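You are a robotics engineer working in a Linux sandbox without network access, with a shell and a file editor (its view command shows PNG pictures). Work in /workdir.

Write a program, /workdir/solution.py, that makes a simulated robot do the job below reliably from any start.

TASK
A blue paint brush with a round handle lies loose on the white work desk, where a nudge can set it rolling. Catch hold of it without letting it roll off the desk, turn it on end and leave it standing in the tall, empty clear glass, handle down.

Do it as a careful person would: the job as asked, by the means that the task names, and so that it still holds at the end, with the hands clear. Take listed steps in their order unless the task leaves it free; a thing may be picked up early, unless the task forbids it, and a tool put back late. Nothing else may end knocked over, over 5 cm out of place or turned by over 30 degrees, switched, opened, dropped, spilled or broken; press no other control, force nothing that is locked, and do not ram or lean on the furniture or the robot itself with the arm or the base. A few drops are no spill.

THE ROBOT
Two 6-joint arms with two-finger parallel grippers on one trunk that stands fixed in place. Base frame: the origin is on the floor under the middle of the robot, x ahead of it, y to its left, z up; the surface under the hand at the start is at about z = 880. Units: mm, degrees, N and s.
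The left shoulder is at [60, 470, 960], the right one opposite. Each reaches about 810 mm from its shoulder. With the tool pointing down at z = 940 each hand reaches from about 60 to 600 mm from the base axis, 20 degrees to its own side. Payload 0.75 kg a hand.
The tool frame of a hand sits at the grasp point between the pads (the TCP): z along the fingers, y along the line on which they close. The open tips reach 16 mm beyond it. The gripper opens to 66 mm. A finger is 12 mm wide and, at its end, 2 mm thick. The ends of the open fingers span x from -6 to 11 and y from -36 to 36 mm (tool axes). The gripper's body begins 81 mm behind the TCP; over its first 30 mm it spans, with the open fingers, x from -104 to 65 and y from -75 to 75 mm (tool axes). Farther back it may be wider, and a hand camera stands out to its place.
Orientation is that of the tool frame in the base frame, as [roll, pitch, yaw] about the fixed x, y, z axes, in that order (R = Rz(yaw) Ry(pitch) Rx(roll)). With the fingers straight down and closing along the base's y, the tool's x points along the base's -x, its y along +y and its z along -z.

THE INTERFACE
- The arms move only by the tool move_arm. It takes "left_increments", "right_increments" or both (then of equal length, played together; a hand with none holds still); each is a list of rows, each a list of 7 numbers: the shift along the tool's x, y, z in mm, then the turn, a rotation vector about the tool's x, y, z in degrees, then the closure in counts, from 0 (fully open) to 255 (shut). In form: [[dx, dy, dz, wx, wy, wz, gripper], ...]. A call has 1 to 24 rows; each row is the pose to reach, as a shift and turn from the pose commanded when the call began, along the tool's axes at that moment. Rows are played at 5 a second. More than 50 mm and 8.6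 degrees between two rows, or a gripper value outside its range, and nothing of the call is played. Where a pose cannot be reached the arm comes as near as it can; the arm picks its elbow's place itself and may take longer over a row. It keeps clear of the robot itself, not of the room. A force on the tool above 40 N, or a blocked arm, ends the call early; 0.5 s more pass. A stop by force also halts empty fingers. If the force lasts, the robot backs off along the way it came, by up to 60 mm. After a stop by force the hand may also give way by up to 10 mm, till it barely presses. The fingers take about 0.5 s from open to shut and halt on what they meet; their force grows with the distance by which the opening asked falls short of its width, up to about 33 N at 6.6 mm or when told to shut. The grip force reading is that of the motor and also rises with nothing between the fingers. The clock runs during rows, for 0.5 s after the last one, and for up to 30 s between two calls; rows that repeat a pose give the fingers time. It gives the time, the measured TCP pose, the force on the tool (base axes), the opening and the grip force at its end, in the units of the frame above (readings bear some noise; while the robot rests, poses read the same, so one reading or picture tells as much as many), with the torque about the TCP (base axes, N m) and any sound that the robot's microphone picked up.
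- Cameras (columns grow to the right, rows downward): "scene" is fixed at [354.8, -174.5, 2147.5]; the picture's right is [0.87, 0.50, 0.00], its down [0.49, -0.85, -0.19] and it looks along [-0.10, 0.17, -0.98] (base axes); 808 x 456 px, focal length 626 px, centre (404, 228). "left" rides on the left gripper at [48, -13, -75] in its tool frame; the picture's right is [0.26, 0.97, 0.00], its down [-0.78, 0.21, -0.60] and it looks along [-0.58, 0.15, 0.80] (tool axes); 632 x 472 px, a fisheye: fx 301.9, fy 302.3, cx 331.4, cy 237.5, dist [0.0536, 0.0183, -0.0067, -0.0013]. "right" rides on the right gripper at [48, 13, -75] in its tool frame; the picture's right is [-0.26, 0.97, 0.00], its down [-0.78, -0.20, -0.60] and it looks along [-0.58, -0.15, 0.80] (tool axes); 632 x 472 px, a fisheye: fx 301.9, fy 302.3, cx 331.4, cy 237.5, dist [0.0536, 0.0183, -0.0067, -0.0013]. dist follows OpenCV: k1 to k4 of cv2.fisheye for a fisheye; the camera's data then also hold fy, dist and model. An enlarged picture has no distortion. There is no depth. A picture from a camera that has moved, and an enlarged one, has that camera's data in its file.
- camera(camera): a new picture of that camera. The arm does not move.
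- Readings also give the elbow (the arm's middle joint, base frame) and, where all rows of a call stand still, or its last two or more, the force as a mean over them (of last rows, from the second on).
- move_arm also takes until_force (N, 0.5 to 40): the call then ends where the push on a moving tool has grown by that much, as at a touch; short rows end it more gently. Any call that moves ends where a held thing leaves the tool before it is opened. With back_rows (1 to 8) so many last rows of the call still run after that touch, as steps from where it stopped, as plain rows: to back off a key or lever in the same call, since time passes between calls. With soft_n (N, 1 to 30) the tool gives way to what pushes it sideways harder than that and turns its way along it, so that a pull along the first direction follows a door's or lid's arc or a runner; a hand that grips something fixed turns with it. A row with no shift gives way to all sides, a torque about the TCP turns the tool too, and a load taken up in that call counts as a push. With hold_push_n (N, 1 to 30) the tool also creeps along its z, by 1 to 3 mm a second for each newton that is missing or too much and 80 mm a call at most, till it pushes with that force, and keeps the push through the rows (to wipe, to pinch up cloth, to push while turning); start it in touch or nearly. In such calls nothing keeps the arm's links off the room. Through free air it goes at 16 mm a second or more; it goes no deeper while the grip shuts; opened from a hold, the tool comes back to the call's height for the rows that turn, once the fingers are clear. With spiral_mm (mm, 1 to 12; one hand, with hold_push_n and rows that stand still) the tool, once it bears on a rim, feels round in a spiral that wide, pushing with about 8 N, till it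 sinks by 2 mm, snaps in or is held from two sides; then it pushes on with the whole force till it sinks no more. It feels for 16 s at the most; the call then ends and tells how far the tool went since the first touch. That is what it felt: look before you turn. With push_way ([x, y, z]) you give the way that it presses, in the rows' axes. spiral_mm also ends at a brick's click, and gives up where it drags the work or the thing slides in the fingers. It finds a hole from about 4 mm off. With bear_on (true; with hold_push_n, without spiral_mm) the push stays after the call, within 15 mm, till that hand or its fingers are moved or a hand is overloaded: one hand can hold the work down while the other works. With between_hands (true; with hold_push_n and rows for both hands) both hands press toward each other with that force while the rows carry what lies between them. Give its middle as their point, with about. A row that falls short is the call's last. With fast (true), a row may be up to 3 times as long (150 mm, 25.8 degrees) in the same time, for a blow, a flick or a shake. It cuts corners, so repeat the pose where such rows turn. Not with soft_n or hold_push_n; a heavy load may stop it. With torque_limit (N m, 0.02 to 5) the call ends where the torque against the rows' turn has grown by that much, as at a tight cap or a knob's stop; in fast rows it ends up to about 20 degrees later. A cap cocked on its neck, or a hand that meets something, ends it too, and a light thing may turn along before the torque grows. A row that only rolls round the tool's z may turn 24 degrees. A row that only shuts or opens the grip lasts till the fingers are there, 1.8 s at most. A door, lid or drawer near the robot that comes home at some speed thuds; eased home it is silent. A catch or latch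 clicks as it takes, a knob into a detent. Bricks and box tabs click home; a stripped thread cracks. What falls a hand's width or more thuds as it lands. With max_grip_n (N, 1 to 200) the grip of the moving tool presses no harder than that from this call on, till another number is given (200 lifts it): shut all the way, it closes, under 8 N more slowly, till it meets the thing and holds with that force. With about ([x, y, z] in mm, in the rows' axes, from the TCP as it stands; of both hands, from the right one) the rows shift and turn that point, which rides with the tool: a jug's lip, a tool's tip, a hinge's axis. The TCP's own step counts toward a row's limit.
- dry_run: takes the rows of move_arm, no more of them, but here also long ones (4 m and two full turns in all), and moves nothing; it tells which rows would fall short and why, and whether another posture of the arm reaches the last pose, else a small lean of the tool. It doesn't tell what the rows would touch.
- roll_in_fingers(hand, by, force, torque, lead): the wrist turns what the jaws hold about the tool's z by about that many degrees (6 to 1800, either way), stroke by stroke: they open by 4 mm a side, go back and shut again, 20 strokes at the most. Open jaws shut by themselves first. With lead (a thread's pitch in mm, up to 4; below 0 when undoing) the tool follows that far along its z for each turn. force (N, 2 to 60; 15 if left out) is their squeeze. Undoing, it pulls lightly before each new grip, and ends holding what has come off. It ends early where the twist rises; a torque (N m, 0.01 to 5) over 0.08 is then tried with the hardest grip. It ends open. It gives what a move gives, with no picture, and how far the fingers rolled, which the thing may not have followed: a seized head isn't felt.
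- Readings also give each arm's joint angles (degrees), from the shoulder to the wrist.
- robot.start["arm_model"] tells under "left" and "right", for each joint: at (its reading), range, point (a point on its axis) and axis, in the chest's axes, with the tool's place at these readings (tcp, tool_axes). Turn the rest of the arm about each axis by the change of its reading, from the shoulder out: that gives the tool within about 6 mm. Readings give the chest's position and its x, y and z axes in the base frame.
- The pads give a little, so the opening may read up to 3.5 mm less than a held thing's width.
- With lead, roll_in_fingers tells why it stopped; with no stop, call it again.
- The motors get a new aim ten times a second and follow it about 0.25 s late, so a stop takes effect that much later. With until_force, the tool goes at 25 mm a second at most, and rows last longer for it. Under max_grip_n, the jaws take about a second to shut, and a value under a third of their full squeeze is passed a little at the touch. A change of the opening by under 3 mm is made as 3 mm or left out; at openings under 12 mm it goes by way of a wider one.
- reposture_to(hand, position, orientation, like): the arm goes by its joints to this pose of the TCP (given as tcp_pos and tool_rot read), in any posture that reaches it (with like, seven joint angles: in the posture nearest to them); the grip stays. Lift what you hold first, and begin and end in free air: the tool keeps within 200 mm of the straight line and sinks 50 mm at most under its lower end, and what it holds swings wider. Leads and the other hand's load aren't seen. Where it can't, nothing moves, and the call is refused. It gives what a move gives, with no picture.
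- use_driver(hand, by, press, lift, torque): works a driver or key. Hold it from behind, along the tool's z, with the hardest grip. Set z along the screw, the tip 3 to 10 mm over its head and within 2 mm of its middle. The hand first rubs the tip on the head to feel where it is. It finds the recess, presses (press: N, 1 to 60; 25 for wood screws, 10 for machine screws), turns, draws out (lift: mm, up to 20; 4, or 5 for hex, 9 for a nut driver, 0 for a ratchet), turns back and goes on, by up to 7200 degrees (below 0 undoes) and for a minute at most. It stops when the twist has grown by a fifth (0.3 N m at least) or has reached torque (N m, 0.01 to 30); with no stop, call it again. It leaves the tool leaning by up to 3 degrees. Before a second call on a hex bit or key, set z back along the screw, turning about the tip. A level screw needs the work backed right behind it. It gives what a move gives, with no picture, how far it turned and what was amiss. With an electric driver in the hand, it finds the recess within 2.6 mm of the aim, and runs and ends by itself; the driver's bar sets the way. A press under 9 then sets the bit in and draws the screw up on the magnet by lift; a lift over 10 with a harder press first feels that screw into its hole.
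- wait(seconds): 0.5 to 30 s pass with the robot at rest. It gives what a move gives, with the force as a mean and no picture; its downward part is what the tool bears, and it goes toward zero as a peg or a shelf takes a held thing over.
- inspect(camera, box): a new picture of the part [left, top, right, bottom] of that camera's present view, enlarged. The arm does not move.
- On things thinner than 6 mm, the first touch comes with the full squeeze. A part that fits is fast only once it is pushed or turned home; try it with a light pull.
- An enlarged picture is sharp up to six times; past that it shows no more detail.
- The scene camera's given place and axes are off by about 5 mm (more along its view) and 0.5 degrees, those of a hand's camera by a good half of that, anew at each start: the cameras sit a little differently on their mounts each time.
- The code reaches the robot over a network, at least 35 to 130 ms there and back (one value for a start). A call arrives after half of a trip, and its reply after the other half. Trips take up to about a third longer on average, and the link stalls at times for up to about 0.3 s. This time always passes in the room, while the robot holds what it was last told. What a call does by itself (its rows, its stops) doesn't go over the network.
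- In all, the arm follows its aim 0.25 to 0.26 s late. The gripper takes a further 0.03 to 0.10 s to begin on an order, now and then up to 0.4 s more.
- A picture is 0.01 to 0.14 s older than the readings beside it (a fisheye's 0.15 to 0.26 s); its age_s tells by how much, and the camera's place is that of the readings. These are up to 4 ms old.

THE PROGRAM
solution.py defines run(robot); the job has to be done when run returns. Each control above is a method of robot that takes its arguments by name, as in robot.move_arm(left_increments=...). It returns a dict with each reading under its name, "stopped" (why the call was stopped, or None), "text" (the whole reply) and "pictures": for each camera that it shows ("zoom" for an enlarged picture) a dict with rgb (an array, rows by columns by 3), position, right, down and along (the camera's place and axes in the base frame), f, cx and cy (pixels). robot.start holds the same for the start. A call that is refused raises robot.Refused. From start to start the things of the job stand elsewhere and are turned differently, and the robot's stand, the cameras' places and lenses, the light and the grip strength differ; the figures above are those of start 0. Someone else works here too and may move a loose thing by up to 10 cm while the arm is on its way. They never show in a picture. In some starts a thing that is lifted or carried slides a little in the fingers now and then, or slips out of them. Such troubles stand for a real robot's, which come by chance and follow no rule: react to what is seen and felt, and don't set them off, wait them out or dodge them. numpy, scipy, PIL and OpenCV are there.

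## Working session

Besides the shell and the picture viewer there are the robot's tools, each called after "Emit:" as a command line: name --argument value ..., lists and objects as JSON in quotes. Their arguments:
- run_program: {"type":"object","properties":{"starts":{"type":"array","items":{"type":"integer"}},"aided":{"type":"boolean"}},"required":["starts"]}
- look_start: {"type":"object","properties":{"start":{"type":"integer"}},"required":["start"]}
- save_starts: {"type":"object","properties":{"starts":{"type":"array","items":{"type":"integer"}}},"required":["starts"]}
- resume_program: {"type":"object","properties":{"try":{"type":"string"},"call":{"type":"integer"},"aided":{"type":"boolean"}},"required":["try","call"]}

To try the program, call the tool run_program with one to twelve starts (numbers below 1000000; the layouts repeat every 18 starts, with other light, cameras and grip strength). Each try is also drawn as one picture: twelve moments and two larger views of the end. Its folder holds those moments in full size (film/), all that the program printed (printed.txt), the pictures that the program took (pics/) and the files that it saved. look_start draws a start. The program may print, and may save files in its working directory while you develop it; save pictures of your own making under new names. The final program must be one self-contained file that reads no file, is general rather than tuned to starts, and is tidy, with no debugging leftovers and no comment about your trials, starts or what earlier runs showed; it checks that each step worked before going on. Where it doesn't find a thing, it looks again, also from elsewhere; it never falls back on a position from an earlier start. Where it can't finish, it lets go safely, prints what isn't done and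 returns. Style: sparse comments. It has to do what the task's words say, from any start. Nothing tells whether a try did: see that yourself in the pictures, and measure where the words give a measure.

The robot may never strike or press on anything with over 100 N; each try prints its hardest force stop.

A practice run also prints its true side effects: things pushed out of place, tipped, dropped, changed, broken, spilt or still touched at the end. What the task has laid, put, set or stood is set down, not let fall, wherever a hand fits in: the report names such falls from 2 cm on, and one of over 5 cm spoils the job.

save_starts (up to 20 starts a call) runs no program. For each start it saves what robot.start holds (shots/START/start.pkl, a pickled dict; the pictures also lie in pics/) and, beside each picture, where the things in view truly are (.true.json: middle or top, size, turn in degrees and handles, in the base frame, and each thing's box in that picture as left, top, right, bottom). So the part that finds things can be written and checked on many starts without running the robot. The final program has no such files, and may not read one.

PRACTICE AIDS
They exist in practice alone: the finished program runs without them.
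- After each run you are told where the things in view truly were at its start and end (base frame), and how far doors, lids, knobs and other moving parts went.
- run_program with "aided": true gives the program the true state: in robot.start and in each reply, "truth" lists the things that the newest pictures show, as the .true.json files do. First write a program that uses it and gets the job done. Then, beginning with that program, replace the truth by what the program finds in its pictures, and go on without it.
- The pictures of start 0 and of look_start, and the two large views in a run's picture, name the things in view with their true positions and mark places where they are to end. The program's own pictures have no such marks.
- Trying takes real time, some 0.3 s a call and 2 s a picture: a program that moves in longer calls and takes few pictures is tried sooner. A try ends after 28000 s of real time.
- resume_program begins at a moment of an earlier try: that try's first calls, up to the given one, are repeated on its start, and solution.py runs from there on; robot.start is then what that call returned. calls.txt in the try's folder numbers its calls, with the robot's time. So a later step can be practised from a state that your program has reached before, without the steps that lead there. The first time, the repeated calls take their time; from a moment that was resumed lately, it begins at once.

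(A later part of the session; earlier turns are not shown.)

View /workdir/dev/endsheet0.png

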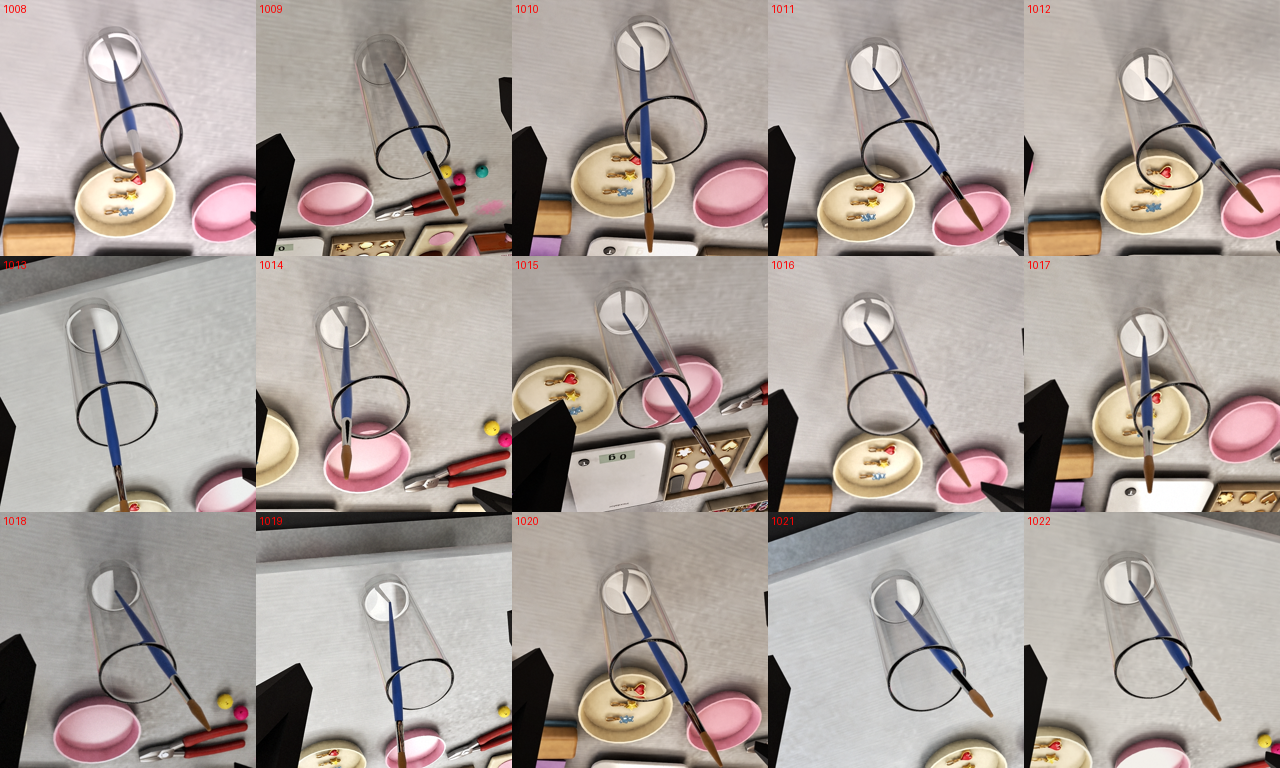

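View /workdir/dev/endsheet1.png

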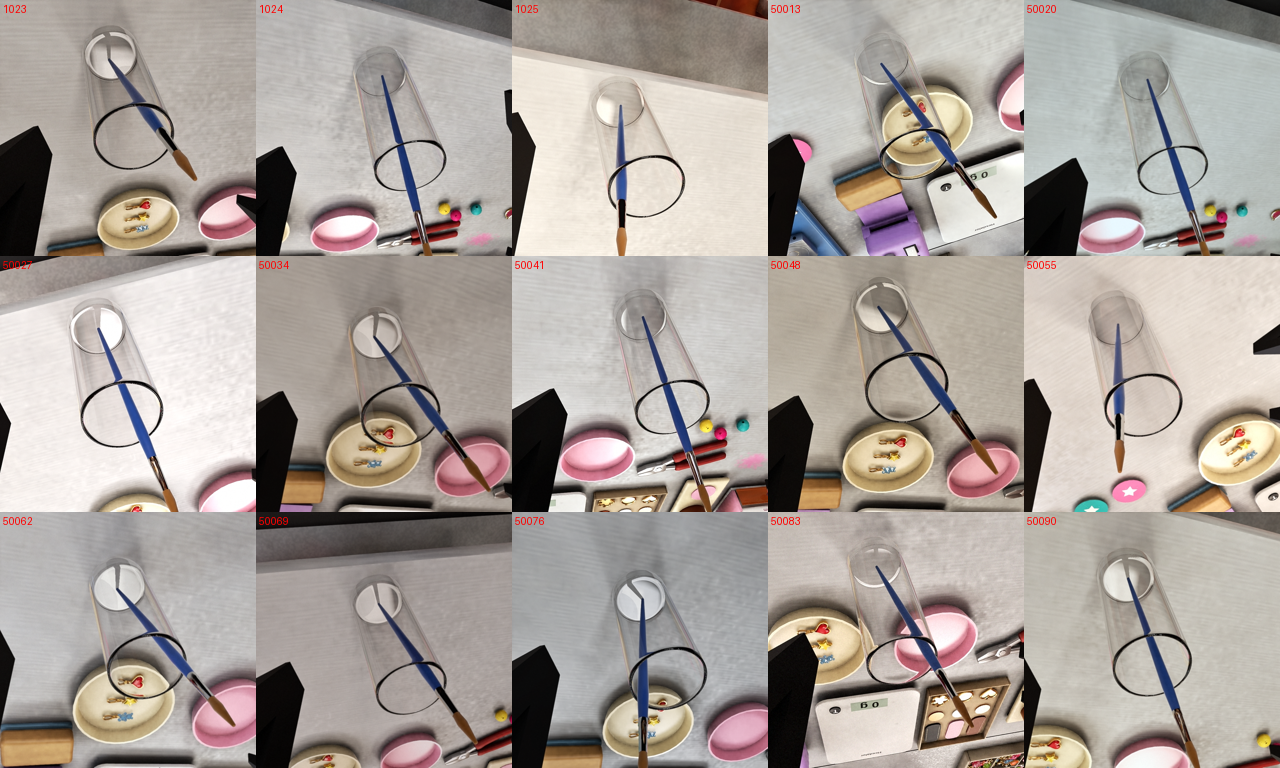

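```bash
cd /workdir && python3 - <<'EOF'
import glob
from PIL import Image, ImageDraw
names = ['022_start1014','023_start1020','023_start1022','023_start1023','024_start50013','024_start50083','024_start50090']
w,h = 380,214
sheet = Image.new('RGB',(4*w,len(names)*h))
for r,n in enumerate(names):
    fs = sorted(glob.glob(f'runs/{n}/film/*.png'))
    for c,f in enumerate(fs[1:5]):
        im = Image.open(f).convert('RGB').resize((w,h))
        ImageDraw.Draw(im).text((3,3), n[9:]+' '+f.split('/')[-1], fill=(255,255,0))
        sheet.paste(im,(c*w,r*h))
sheet.save('dev/freshsheet.png')
EOF
sed -n 370,570p solution.py
```

```text
        reach_out, reach_up = (elbow - shoulder) @ heading(self.joints[0]), elbow[2] - shoulder[2]
        self.crook = np.degrees(np.arctan2(reach_out, reach_up)) - self.joints[1]
        self.opening, self.held = OPEN, None

        camera = robot.start["pictures"][side]
        self.lens = dict(camera, position=self.pose.axes.T @ (camera["position"] - self.pose.point),
                         **{key: self.pose.axes.T @ camera[key] for key in CAMERA_AXES})

    def read(self, reply):
        self.pose = Pose(np.array(reply[self.side + "_tcp_pos"]),
                         Rotation.from_euler("xyz", reply[self.side + "_tool_rot"], degrees=True).as_matrix())
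        self.joints = np.delete(reply[self.side + "_joint angles"], 2) * self.signs
        self.gap = reply[self.side + "_finger_gap"]

    def elbow_at(self, q):
        return self.shoulder + turn(Z, q[0]) @ turn(Y, q[1] + self.crook) @ Z * self.upper

    def pose_at(self, q):
        forearm = turn(Z, q[0]) @ turn(Y, q[1] + q[2] - 90)
        axes = forearm @ Rotation.from_euler("XYX", q[3:], degrees=True).as_matrix() @ turn(Y, 90)
        return Pose(self.elbow_at(q) + forearm[:, 0] * self.fore + axes[:, 2] * self.hand, axes)

    def joints_for(self, pose):
        wrist = pose.point - pose.axes[:, 2] * self.hand - self.shoulder
        span = norm(wrist)
        if not 60 < span < self.upper + self.fore:
            return None
        rise = np.degrees(np.arcsin(wrist[2] / span))
        at_shoulder, at_wrist = (np.degrees(np.arccos((a * a + span * span - b * b) / (2 * a * span)))
                                 for a, b in ((self.upper, self.fore), (self.fore, self.upper)))
        swing, lift, slope = azimuth(wrist), 90 - rise - at_shoulder - self.crook, rise - at_wrist
        hand = (turn(Z, swing) @ turn(Y, -slope)).T @ pose.axes @ turn(Y, -90)
        return np.array([swing, lift, 90 - lift - slope, *Rotation.from_matrix(hand).as_euler("XYX", degrees=True)])

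    def slack(self, *poses):
        """Degrees left to the nearest joint limit over these poses; below zero where out of reach."""
        least = 90.0
        for pose in poses:
            q = self.joints_for(pose)
            if q is None:
                return -90.0
            least = min(least, (q - JOINT_LIMITS[:, 0]).min(), (JOINT_LIMITS[:, 1] - q).min())
        return least

    def load_points(self, pose):
        """The hand and what it holds."""
        return np.vstack([hand_points(pose), *([brush_points(to_base(pose, self.held))] if self.held else [])])

    def points_at(self, q):
        pose = self.pose_at(q)
        forearm = np.linspace(pose.point - pose.axes[:, 2] * self.hand, self.elbow_at(q), 12)
        return np.vstack([self.load_points(pose), forearm])

    def aiming(self, target, bearing, elevation, distance, beyond=0):
        """The pose from which this hand's camera looks down at the target, or so many degrees beyond it."""
        axes = frame(downward(bearing, elevation - beyond), -Z) @ frame(self.lens["along"], X).T
        return Pose(target - downward(bearing, elevation) * distance - axes @ self.lens["position"], axes)

    def camera(self):
        return dict(self.lens, position=self.pose.point + self.pose.axes @ self.lens["position"],
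                    **{key: self.pose.axes @ self.lens[key] for key in CAMERA_AXES})

    def play(self, poses, **options):
        """Go through the poses, the first being the present one. Tells why it stopped early, if so."""
        closure = float(np.clip(255 * (1 - self.opening / OPEN), 0, 255))
        for first in range(0, len(poses) - 1, 24):
            base = poses[first]
            rows = [[*map(float, base.axes.T @ (pose.point - base.point)),
                     *map(float, Rotation.from_matrix(base.axes.T @ pose.axes).as_rotvec(degrees=True)), closure]
                    for pose in poses[first + 1:first + 25]]
            reply = self.robot.move_arm(**{self.side + "_increments": rows}, **options)
            self.on_reply(reply)
            if reply["stopped"]:
                return reply["stopped"]
        return None

    def line(self, goal, step=25.0, **options):
        start = self.pose
        spin = Rotation.from_matrix(start.axes.T @ goal.axes).as_rotvec()
        count = int(max(norm(goal.point - start.point) / step, np.degrees(norm(spin)) / 6)) + 1
        poses = [Pose(start.point + (goal.point - start.point) * k,
                      start.axes @ Rotation.from_rotvec(spin * k).as_matrix()) for k in np.linspace(0, 1, count + 1)]
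        return self.play(poses + [goal], **options)

    def settle(self, goal, within):
        """The soft joints stop short of their aim: go on until the readings agree with it."""
        for _ in range(3):
            if norm(goal.point - self.pose.point) < within and angle_between(goal.axes, self.pose.axes) < 2:
                break
            stopped = self.line(goal, 15)
            if stopped:
                return stopped
        return None

    def joint_path(self, start, goal):
        count = int(np.abs(goal - start).max() / 7) + 1
        while True:
            path = np.linspace(start, goal, count + 1)
            poses = [self.pose_at(q) for q in path]
            if all(norm(a.point - b.point) < 32 and angle_between(a.axes, b.axes) < 7.5
                   for a, b in zip(poses, poses[1:])):
                return path
            count = int(count * 1.2) + 1

    def press(self, force, rows):
        """Creep straight down until the tool pushes with that force."""
        return self.play([self.pose] * (rows + 1), hold_push_n=force, push_way=(-self.pose.axes[2]).tolist())

    def fingers(self, opening, rows=2, **options):
        self.opening = opening
        return self.play([self.pose] * (rows + 1), **options)


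# ---------------------------------------------------------------- planning

# at: distance from the handle's end. facing: +1 with the hand's camera on the handle's side.
# lean: the hand's tilt away from its camera. final: whether this hold serves for the glass.
Grasp = namedtuple("Grasp", "arm at facing lean skew final")
Entry = namedtuple("Entry", "bearing tilt")
View = namedtuple("View", "cost sight pose")
DeskMap = namedtuple("DeskMap", "patch bare hidden")
HOVER_HEIGHTS = (130.0, 55.0, 16.0)
FINAL_HOLDS = (176.0, 160.0)
# The handle's end on its way in: (depth under the rim, distance short of the glass).
ENTRY_STAGES = ((-45.0, 75.0), (-22.0, 0.0), (25.0, 0.0), (75.0, 0.0), (GLASS_DEPTH - 16, 0.0))


def pinch_point(grasp):
    lean = np.radians(grasp.lean)
    return Z * (TIP - (BRUSH_RADIUS - 6 * abs(np.sin(lean))) / np.cos(lean))


def grasp_pose(brush, grasp):
    """The fingertips on the desk, one on each side of the brush."""
    camera_side = turn(Z, grasp.skew) @ brush.axis * -grasp.facing
    lean = np.radians(grasp.lean)
    axes = frame(camera_side * np.sin(lean) - Z * np.cos(lean), camera_side)
    return Pose(point_on(brush, grasp.at) - axes @ pinch_point(grasp), axes)


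def hold_for(grasp, at):
    lean = np.radians(grasp.lean)
    axis = -grasp.facing * (X * np.cos(lean) + Z * np.sin(lean))
    return Brush(pinch_point(grasp) - axis * at, axis)


def present_grasp(grasp, held):
    """The grasp as it has become after the brush turned or slid in the fingers."""
    lean = np.degrees(np.arcsin(-grasp.facing * held.axis[2]))
    return grasp._replace(at=float((pinch_point(grasp) - held.end) @ held.axis), lean=float(lean), skew=0)


def entry_pose(held, entry, glass, depth, short=0.0):
    """The hand's pose with the handle's end that deep under the rim; it straightens on the way down."""
    way = heading(entry.bearing)
    inside = max(depth, 0.0)
    slope = np.tan(np.radians(entry.tilt * max(1 - inside / GLASS_DEPTH, 0)))
    axes = frame(Z - way * slope, way) @ frame(held.axis, Z).T
    end = glass - Z * depth + way * (slope * inside / 2 - short)
    return Pose(end - axes @ held.end, axes)


def backed_off(pose):
    return Pose(pose.point - unit(flat(pose.axes[:, 2])) * 95 + Z * 25, pose.axes)


def entry_poses(held, entry, glass):
    poses = [entry_pose(held, entry, glass, *stage) for stage in ENTRY_STAGES + ((GLASS_DEPTH, 0),)]
    return poses + [backed_off(poses[-1])]


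def clears_rim(held, entry, glass):
    """Whether the hand stays off the glass with the handle as good as on its bottom."""
    return glass_clearance(hand_points(entry_pose(held, entry, glass, GLASS_DEPTH - 8)), glass) > 8


def plan_entry(arm, held, glass):
    radial = azimuth(glass - arm.shoulder)
    best, best_score = None, -np.inf
    for offset, tilt in itertools.product((0, 12, -12, 24, -24, 36, -36, 50, -50), (0, 8, 15, 22)):
        entry = Entry(radial + offset, tilt)
        cost = 0.3 * tilt + 0.05 * abs(entry.bearing + 90 * arm.outward)
        if 16 - cost <= best_score:
            continue
        poses = entry_poses(held, entry, glass)
        slack = arm.slack(*poses)
        if slack > 2 and min(slack, 16) - cost > best_score and hand_points(poses[-1])[:, 0].max() < FREE_STRIP[1]:
            best, best_score = entry, min(slack, 16) - cost
    return best if best and clears_rim(held, best, glass) else None


def desk_map(pic, brush, robot_points):
    """Where the desk is bare, the brush's own place included, and where the picture doesn't show it."""
    patch = Patch(pic, X * 330 + Z * DESK, 600)
    bare, hidden = patch.bare_desk().astype(np.uint8), (~patch.seen).astype(np.uint8)
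    cv2.line(bare, *map(tuple, patch.pixels(brush_points(brush)[[0, -1]]).tolist()), 1, 17)
    rays = robot_points - pic["position"]
    for pixel in patch.pixels(pic["position"] + rays * (DESK - pic["position"][2]) / rays[:, 2:]).tolist():
        cv2.circle(hidden, tuple(pixel), 35, 1, -1)
    return DeskMap(patch, bare > 0, hidden > 0)
```

```bash
cd /workdir && sed -n 570,765p solution.py
```

```text
def could_be_standing(brush, glass):
    """A brush in the glass, taken for a lying one, seems to run out from the glass's foot."""
    foot = flat(glass - brush.end)
    return abs(foot @ np.cross(Z, brush.axis)) < GLASS_RADIUS + 15 and -25 < foot @ brush.axis < HANDLE


def footing(desk, brush, at):
    """Whether there is bare desk for a fingertip on each side of that place."""
    sides = np.concatenate([np.arange(11, 27, 2), -np.arange(11, 27, 2)])[:, None] * np.cross(Z, brush.axis)
    points = brush.end + (at + np.arange(-10, 11, 2))[:, None, None] * brush.axis + sides
    return desk.patch.sample(desk.bare | desk.hidden, points).mean() > 0.93


def reaches(grasp, brush, glass):
    pose = grasp_pose(brush, grasp)
    return (grasp.arm.slack(pose, raised(pose, HOVER_HEIGHTS[1]), raised(pose, HOVER_HEIGHTS[0])) > 0
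            and glass_clearance(hand_points(pose), glass) > 22)


def final_grasps(arms, glass, misses=0):
    """Holds that serve for the glass, by the first arm that reaches into it; another lean after each miss."""
    for arm in arms:
        grasps = [Grasp(arm, FINAL_HOLDS[0], 1, lean, 0, True) for lean in np.roll((18, 10, 26, 0), -misses)]
        grasps = [grasp for grasp in grasps if plan_entry(arm, hold_for(grasp, grasp.at), glass)]
        if grasps:
            return [grasp._replace(at=at, skew=skew)
                    for grasp, at, skew in itertools.product(grasps, FINAL_HOLDS, (0, 6, -6, 12, -12))]
    raise Lost("no hand can reach into the glass")


def shifting_grasps(arms):
    places, leans = (120, 100, 140, 160, 176, 80, 60, 40), (0, 15, -15, 28, -28)
    for skew, at, arm, lean, facing in itertools.product((0, 15, -15), places, arms, leans, (1, -1)):
        yield Grasp(arm, at, facing, lean, skew, False)


def plan_grasp(arms, brush, glass, desk, misses):
    for grasp in itertools.chain(final_grasps(arms, glass, misses), shifting_grasps(arms)):
        if reaches(grasp, brush, glass) and footing(desk, brush, grasp.at):
            return grasp
    raise Lost("no hand can get at the brush where it lies")


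def plan_resting_place(arms, grasp, brush, glass, desk):
    """A bare spot near the brush from which a hand can take it to the glass; best square to the desk's edge."""
    room = cv2.distanceTransform(desk.bare.astype(np.uint8), cv2.DIST_L2, 3)
    middle = point_on(brush, LENGTH / 2)
    spots = []
    for x, y, bearing in itertools.product(range(260, 481, 20), range(-300, 421, 30), range(0, 360, 30)):
        centre, axis = np.array([x, y, DESK + BRUSH_RADIUS]), heading(bearing)
        spot = Brush(centre - axis * LENGTH / 2, axis)
        points = brush_points(spot)
        free = desk.patch.sample(room, points)
        if free.min() > 12 and free[5:13].min() > 45 and glass_clearance(points, glass) > 70:
            cost = norm(centre - middle) + 150 * abs(axis[1]) + 40 * (1 - axis @ brush.axis)
            spots.append((cost - min(free[5:13].min(), 110), spot))
    finals = [final for final in final_grasps(arms, glass) if final.skew == 0]
    for _, spot in sorted(spots, key=lambda item: item[0]):
        if reaches(grasp, spot, glass):
            for final in finals:
                pose = grasp_pose(spot, final)
                if (final.arm.slack(pose, raised(pose, HOVER_HEIGHTS[0])) > 8
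                        and glass_clearance(hand_points(pose), glass) > 50):
                    return spot
    raise Trouble("no room to lay the brush down for a better hold")


def pair_cost(pair):
    first, second = pair
    overlap = first.sight @ second.sight
    return first.cost + second.cost + 60 * max(overlap - 0.76, 0) + 20 * max(0.6 - overlap, 0)


def plan_views(watcher, worker_points, entry, glass):
    """Poses from which the free hand's camera sees both the rim and the brush, the best pair first."""
    views = []
    for bearing, elevation, distance in itertools.product(range(-180, 180, 15), (22, 35, 45, 55), (270, 320, 380, 460)):
        pose = watcher.aiming(glass + Z * 35, bearing, elevation, distance)
        slack = watcher.slack(pose)
        if slack < 2 or heading(bearing) @ heading(entry.bearing) > 0.5:
            continue
        points = hand_points(pose)
        if points[:, 0].max() > FREE_STRIP[1] - 10 or gap_between(worker_points, points) < 70:
            continue
        sight = downward(bearing, elevation)
        backdrop = glass + sight * GLASS_HEIGHT / -sight[2]
        cost = (0.1 * abs(elevation - 45) + max(35 - elevation, 0) + 0.02 * (distance - 270)
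                + 0.04 * max(abs(backdrop[0] - 380) - 80, 0) + 0.2 * max(10 - slack, 0))
        views.append(View(cost, sight, pose))
    chosen = list(min(itertools.combinations(views, 2), key=pair_cost, default=()))
    for view in sorted(views, key=lambda view: view.cost):
        if all(view.sight @ other.sight < 0.94 for other in chosen):
            chosen.append(view)
    return [view.pose for view in chosen[:5]]

# ---------------------------------------------------------------- the job

GRIP_FORCE, PRESS_FORCE = 25, 4
EMPTY_GAP = 1.5
ATTEMPTS = 10


def same_brush(brush, seen, at, allowed):
    """The brush as it is seen now, if it hasn't strayed from where it was."""
    if not seen:
        raise Setback("the brush isn't under the hand")
    if norm(point_on(seen, at) - point_on(brush, at)) > allowed or seen.axis @ brush.axis < 0.96:
        raise Setback("the brush has moved")
    return seen


class Job:
    def __init__(self, robot):
        self.robot = robot
        self.arms = [Arm(robot, side, self.take_readings) for side in ("left", "right")]
        self.glass = self.desk = self.grasp = self.source = self.last_seen = None
        self.maybe_in_glass, self.misses = False, 0
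        self.views, self.way_out = [], []

    def take_readings(self, reply):
        for arm in self.arms:
            arm.read(reply)

    def other(self, arm):
        return self.arms[arm is self.arms[0]]

    def holder(self):
        return next((arm for arm in self.arms if arm.held), None)

    def pause(self, seconds):
        self.take_readings(self.robot.wait(seconds=seconds))

    def picture(self, camera):
        return self.robot.camera(camera=camera)["pictures"][camera]

    def close_up(self, arm, points, margin):
        """An enlarged picture of these points, by that arm's camera or else by the scene camera."""
        camera = arm.camera() if arm else self.robot.start["pictures"]["scene"]
        rows, columns = camera["rgb"].shape[:2]
        u, v = project(camera, np.array(points))
        pad = margin * camera["f"] / norm(np.mean(points, 0) - camera["position"])
        box = np.clip([u.min() - pad, v.min() - pad, u.max() + pad, v.max() + pad], 0, [columns, rows] * 2)
        name = arm.side if arm else "scene"
        if min(box[2:] - box[:2]) < 16:
            return self.picture(name)
        return self.robot.inspect(camera=name, box=[int(edge) for edge in box])["pictures"]["zoom"]

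    def check(self, stopped=None):
        arm = self.holder()
        if arm and stopped:
            self.pause(1.0)
        if arm and arm.gap < EMPTY_GAP:
            arm.held = None
            raise Setback("the brush slipped out of the fingers")
        if stopped:
            raise Setback(f"a move was cut short ({stopped})")

    def is_clear(self, points, others, margin):
        x, y, z = points.T
        among_tall_things = (x > FREE_STRIP[1]) | ((x > TALL_CORNER[0]) & (y < TALL_CORNER[1]))
        if z.min() < DESK + 35 or (z[among_tall_things] < RIM + 170).any() or others.query(points)[0].min() < 35:
            return False
        if self.glass is None:
            return z.min() > RIM + 25
        standing_brush = 90 if self.maybe_in_glass and not self.holder() else 0
        return glass_clearance(points - Z * standing_brush, self.glass) > margin

    def ways_up(self, arm, pose):
        """Poses above this one from which to swing freely, as (detour, pose)."""
        inward = unit(flat(arm.shoulder - pose.point))
        ways = [(0.0, pose)]
        for rise, back in itertools.product((30, 60, 100, 150, 200), (0, 50, 110)):
            above = Pose(pose.point + Z * rise + inward * back, pose.axes)
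            if arm.slack(above) < -6:
                continue
            if back and self.glass is not None:
                sweep = np.linspace(arm.load_points(pose), arm.load_points(above), 8)
                if glass_clearance(np.vstack(sweep), self.glass) < min(glass_clearance(sweep[0], self.glass) - 1, 30):
                    continue
            ways.append((rise + 3.0 * back, above))
        return ways

    def travel(self, arm, goal):
        """Swing to the goal by the joints, rising first or coming down last where the way isn't clear."""
        if arm.pose.point[2] < DESK + 45:
            self.check(arm.line(raised(arm.pose, 50), 10))
        other = self.other(arm)
        others = cKDTree(other.points_at(other.joints))
        routes = sorted(itertools.product(self.ways_up(arm, arm.pose), self.ways_up(arm, goal)),
                        key=lambda route: route[0][0] + route[1][0])
        for margin, ((rise, start), (drop, end)) in itertools.product((32, 14), routes):
            if arm.slack(end) < -6:
                continue
            path = arm.joint_path(arm.joints_for(start) if rise else arm.joints, arm.joints_for(end))
```

View /workdir/dev/freshsheet.png

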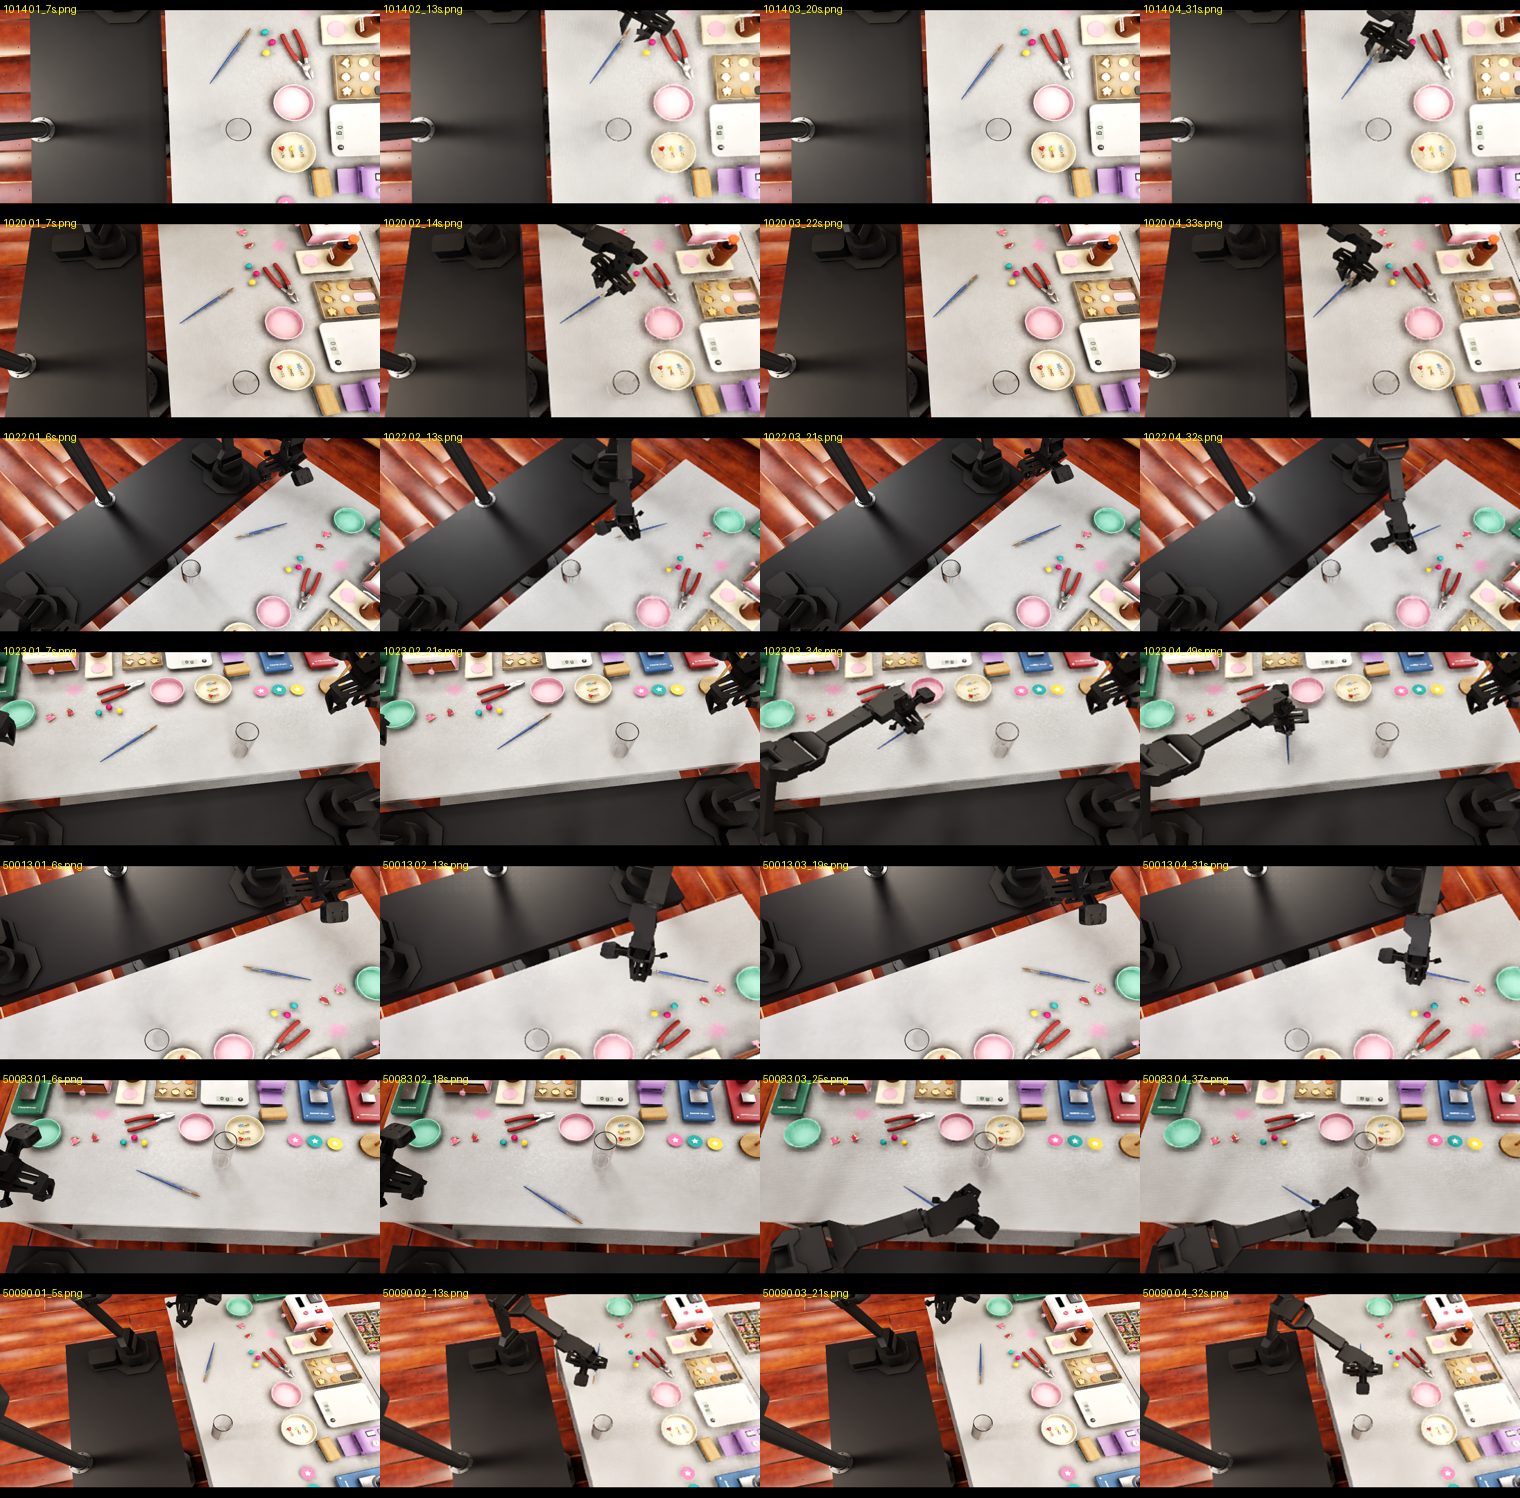

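View /workdir/runs/023_start1023/film.png

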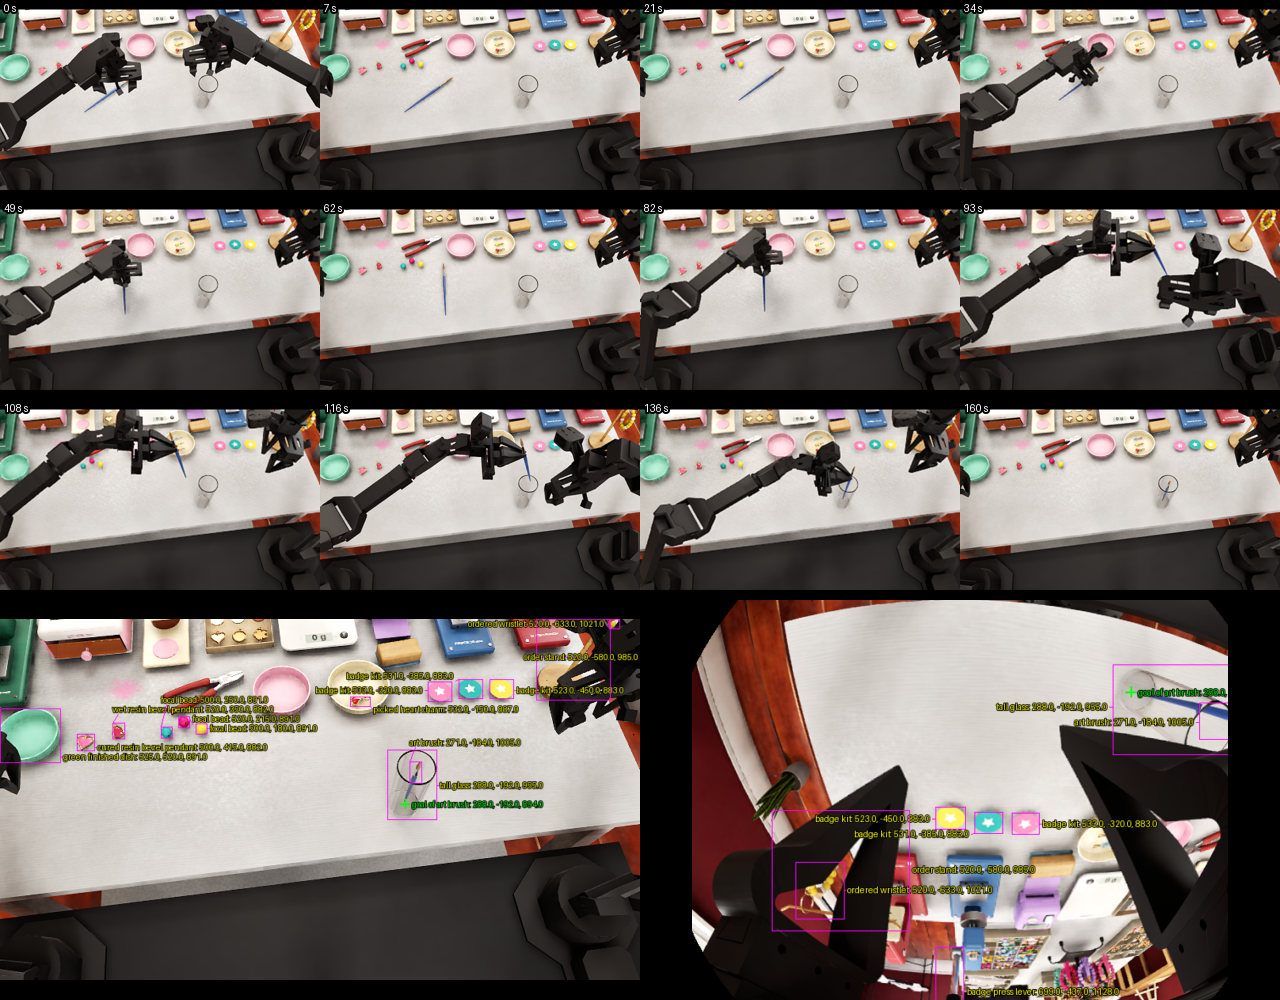

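```bash
cd /workdir && sed -n 18,48p runs/023_start1017/calls.txt | cut -c1-200; cat runs/023_start1017/printed.txt; ls runs/023_start1017/pics | grep png | head -40 | tr '\n' ' '
```

```text
18 27.8 s camera
19 29.8 s move_arm
20 29.8 s camera
21 31.2 s move_arm
22 31.2 s camera
23 33.9 s move_arm
24 35.5 s move_arm
25 37.1 s move_arm
26 37.1 s camera
27 38.7 s move_arm
28 40.9 s move_arm
29 43.5 s move_arm
30 45.1 s wait
31 49.7 s move_arm
32 49.7 s camera
33 50.1 s inspect
34 50.2 s camera
35 55.4 s move_arm
36 55.4 s camera
37 57.9 s move_arm
38 58.0 s camera
39 59.4 s move_arm
40 59.6 s camera
41 62.2 s move_arm
42 63.7 s move_arm
43 63.8 s camera
44 65.7 s move_arm
45 67.8 s move_arm
46 70.2 s move_arm
47 70.2 s camera
48 70.3 s inspect
Taking a fresh look: the brush isn't under the hand.
Taking a fresh look: the brush slipped out of the fingers.
Taking a fresh look: the brush has shifted in the fingers.
The brush stands in the glass, handle down.
000_left.png 000_right.png 000_scene.png 004_scene.png 005_zoom.png 006_scene.png 009_left.png 011_left.png 013_left.png 017_scene.png 018_zoom.png 019_scene.png 021_left.png 024_left.png 026_left.png 031_left.png 039_scene.png 040_zoom.png 041_scene.png 044_left.png 046_left.png 048_left.png 052_left.png 057_scene.png 058_zoom.png 065_zoom.png 067_zoom.png 068_scene.png 069_zoom.png 071_zoom.png 074_zoom.png 075_scene.png 076_zoom.png 080_scene.png 081_zoom.png 086_zoom.png 088_zoom.png 089_scene.png 090_zoom.png 093_zoom.png 
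```

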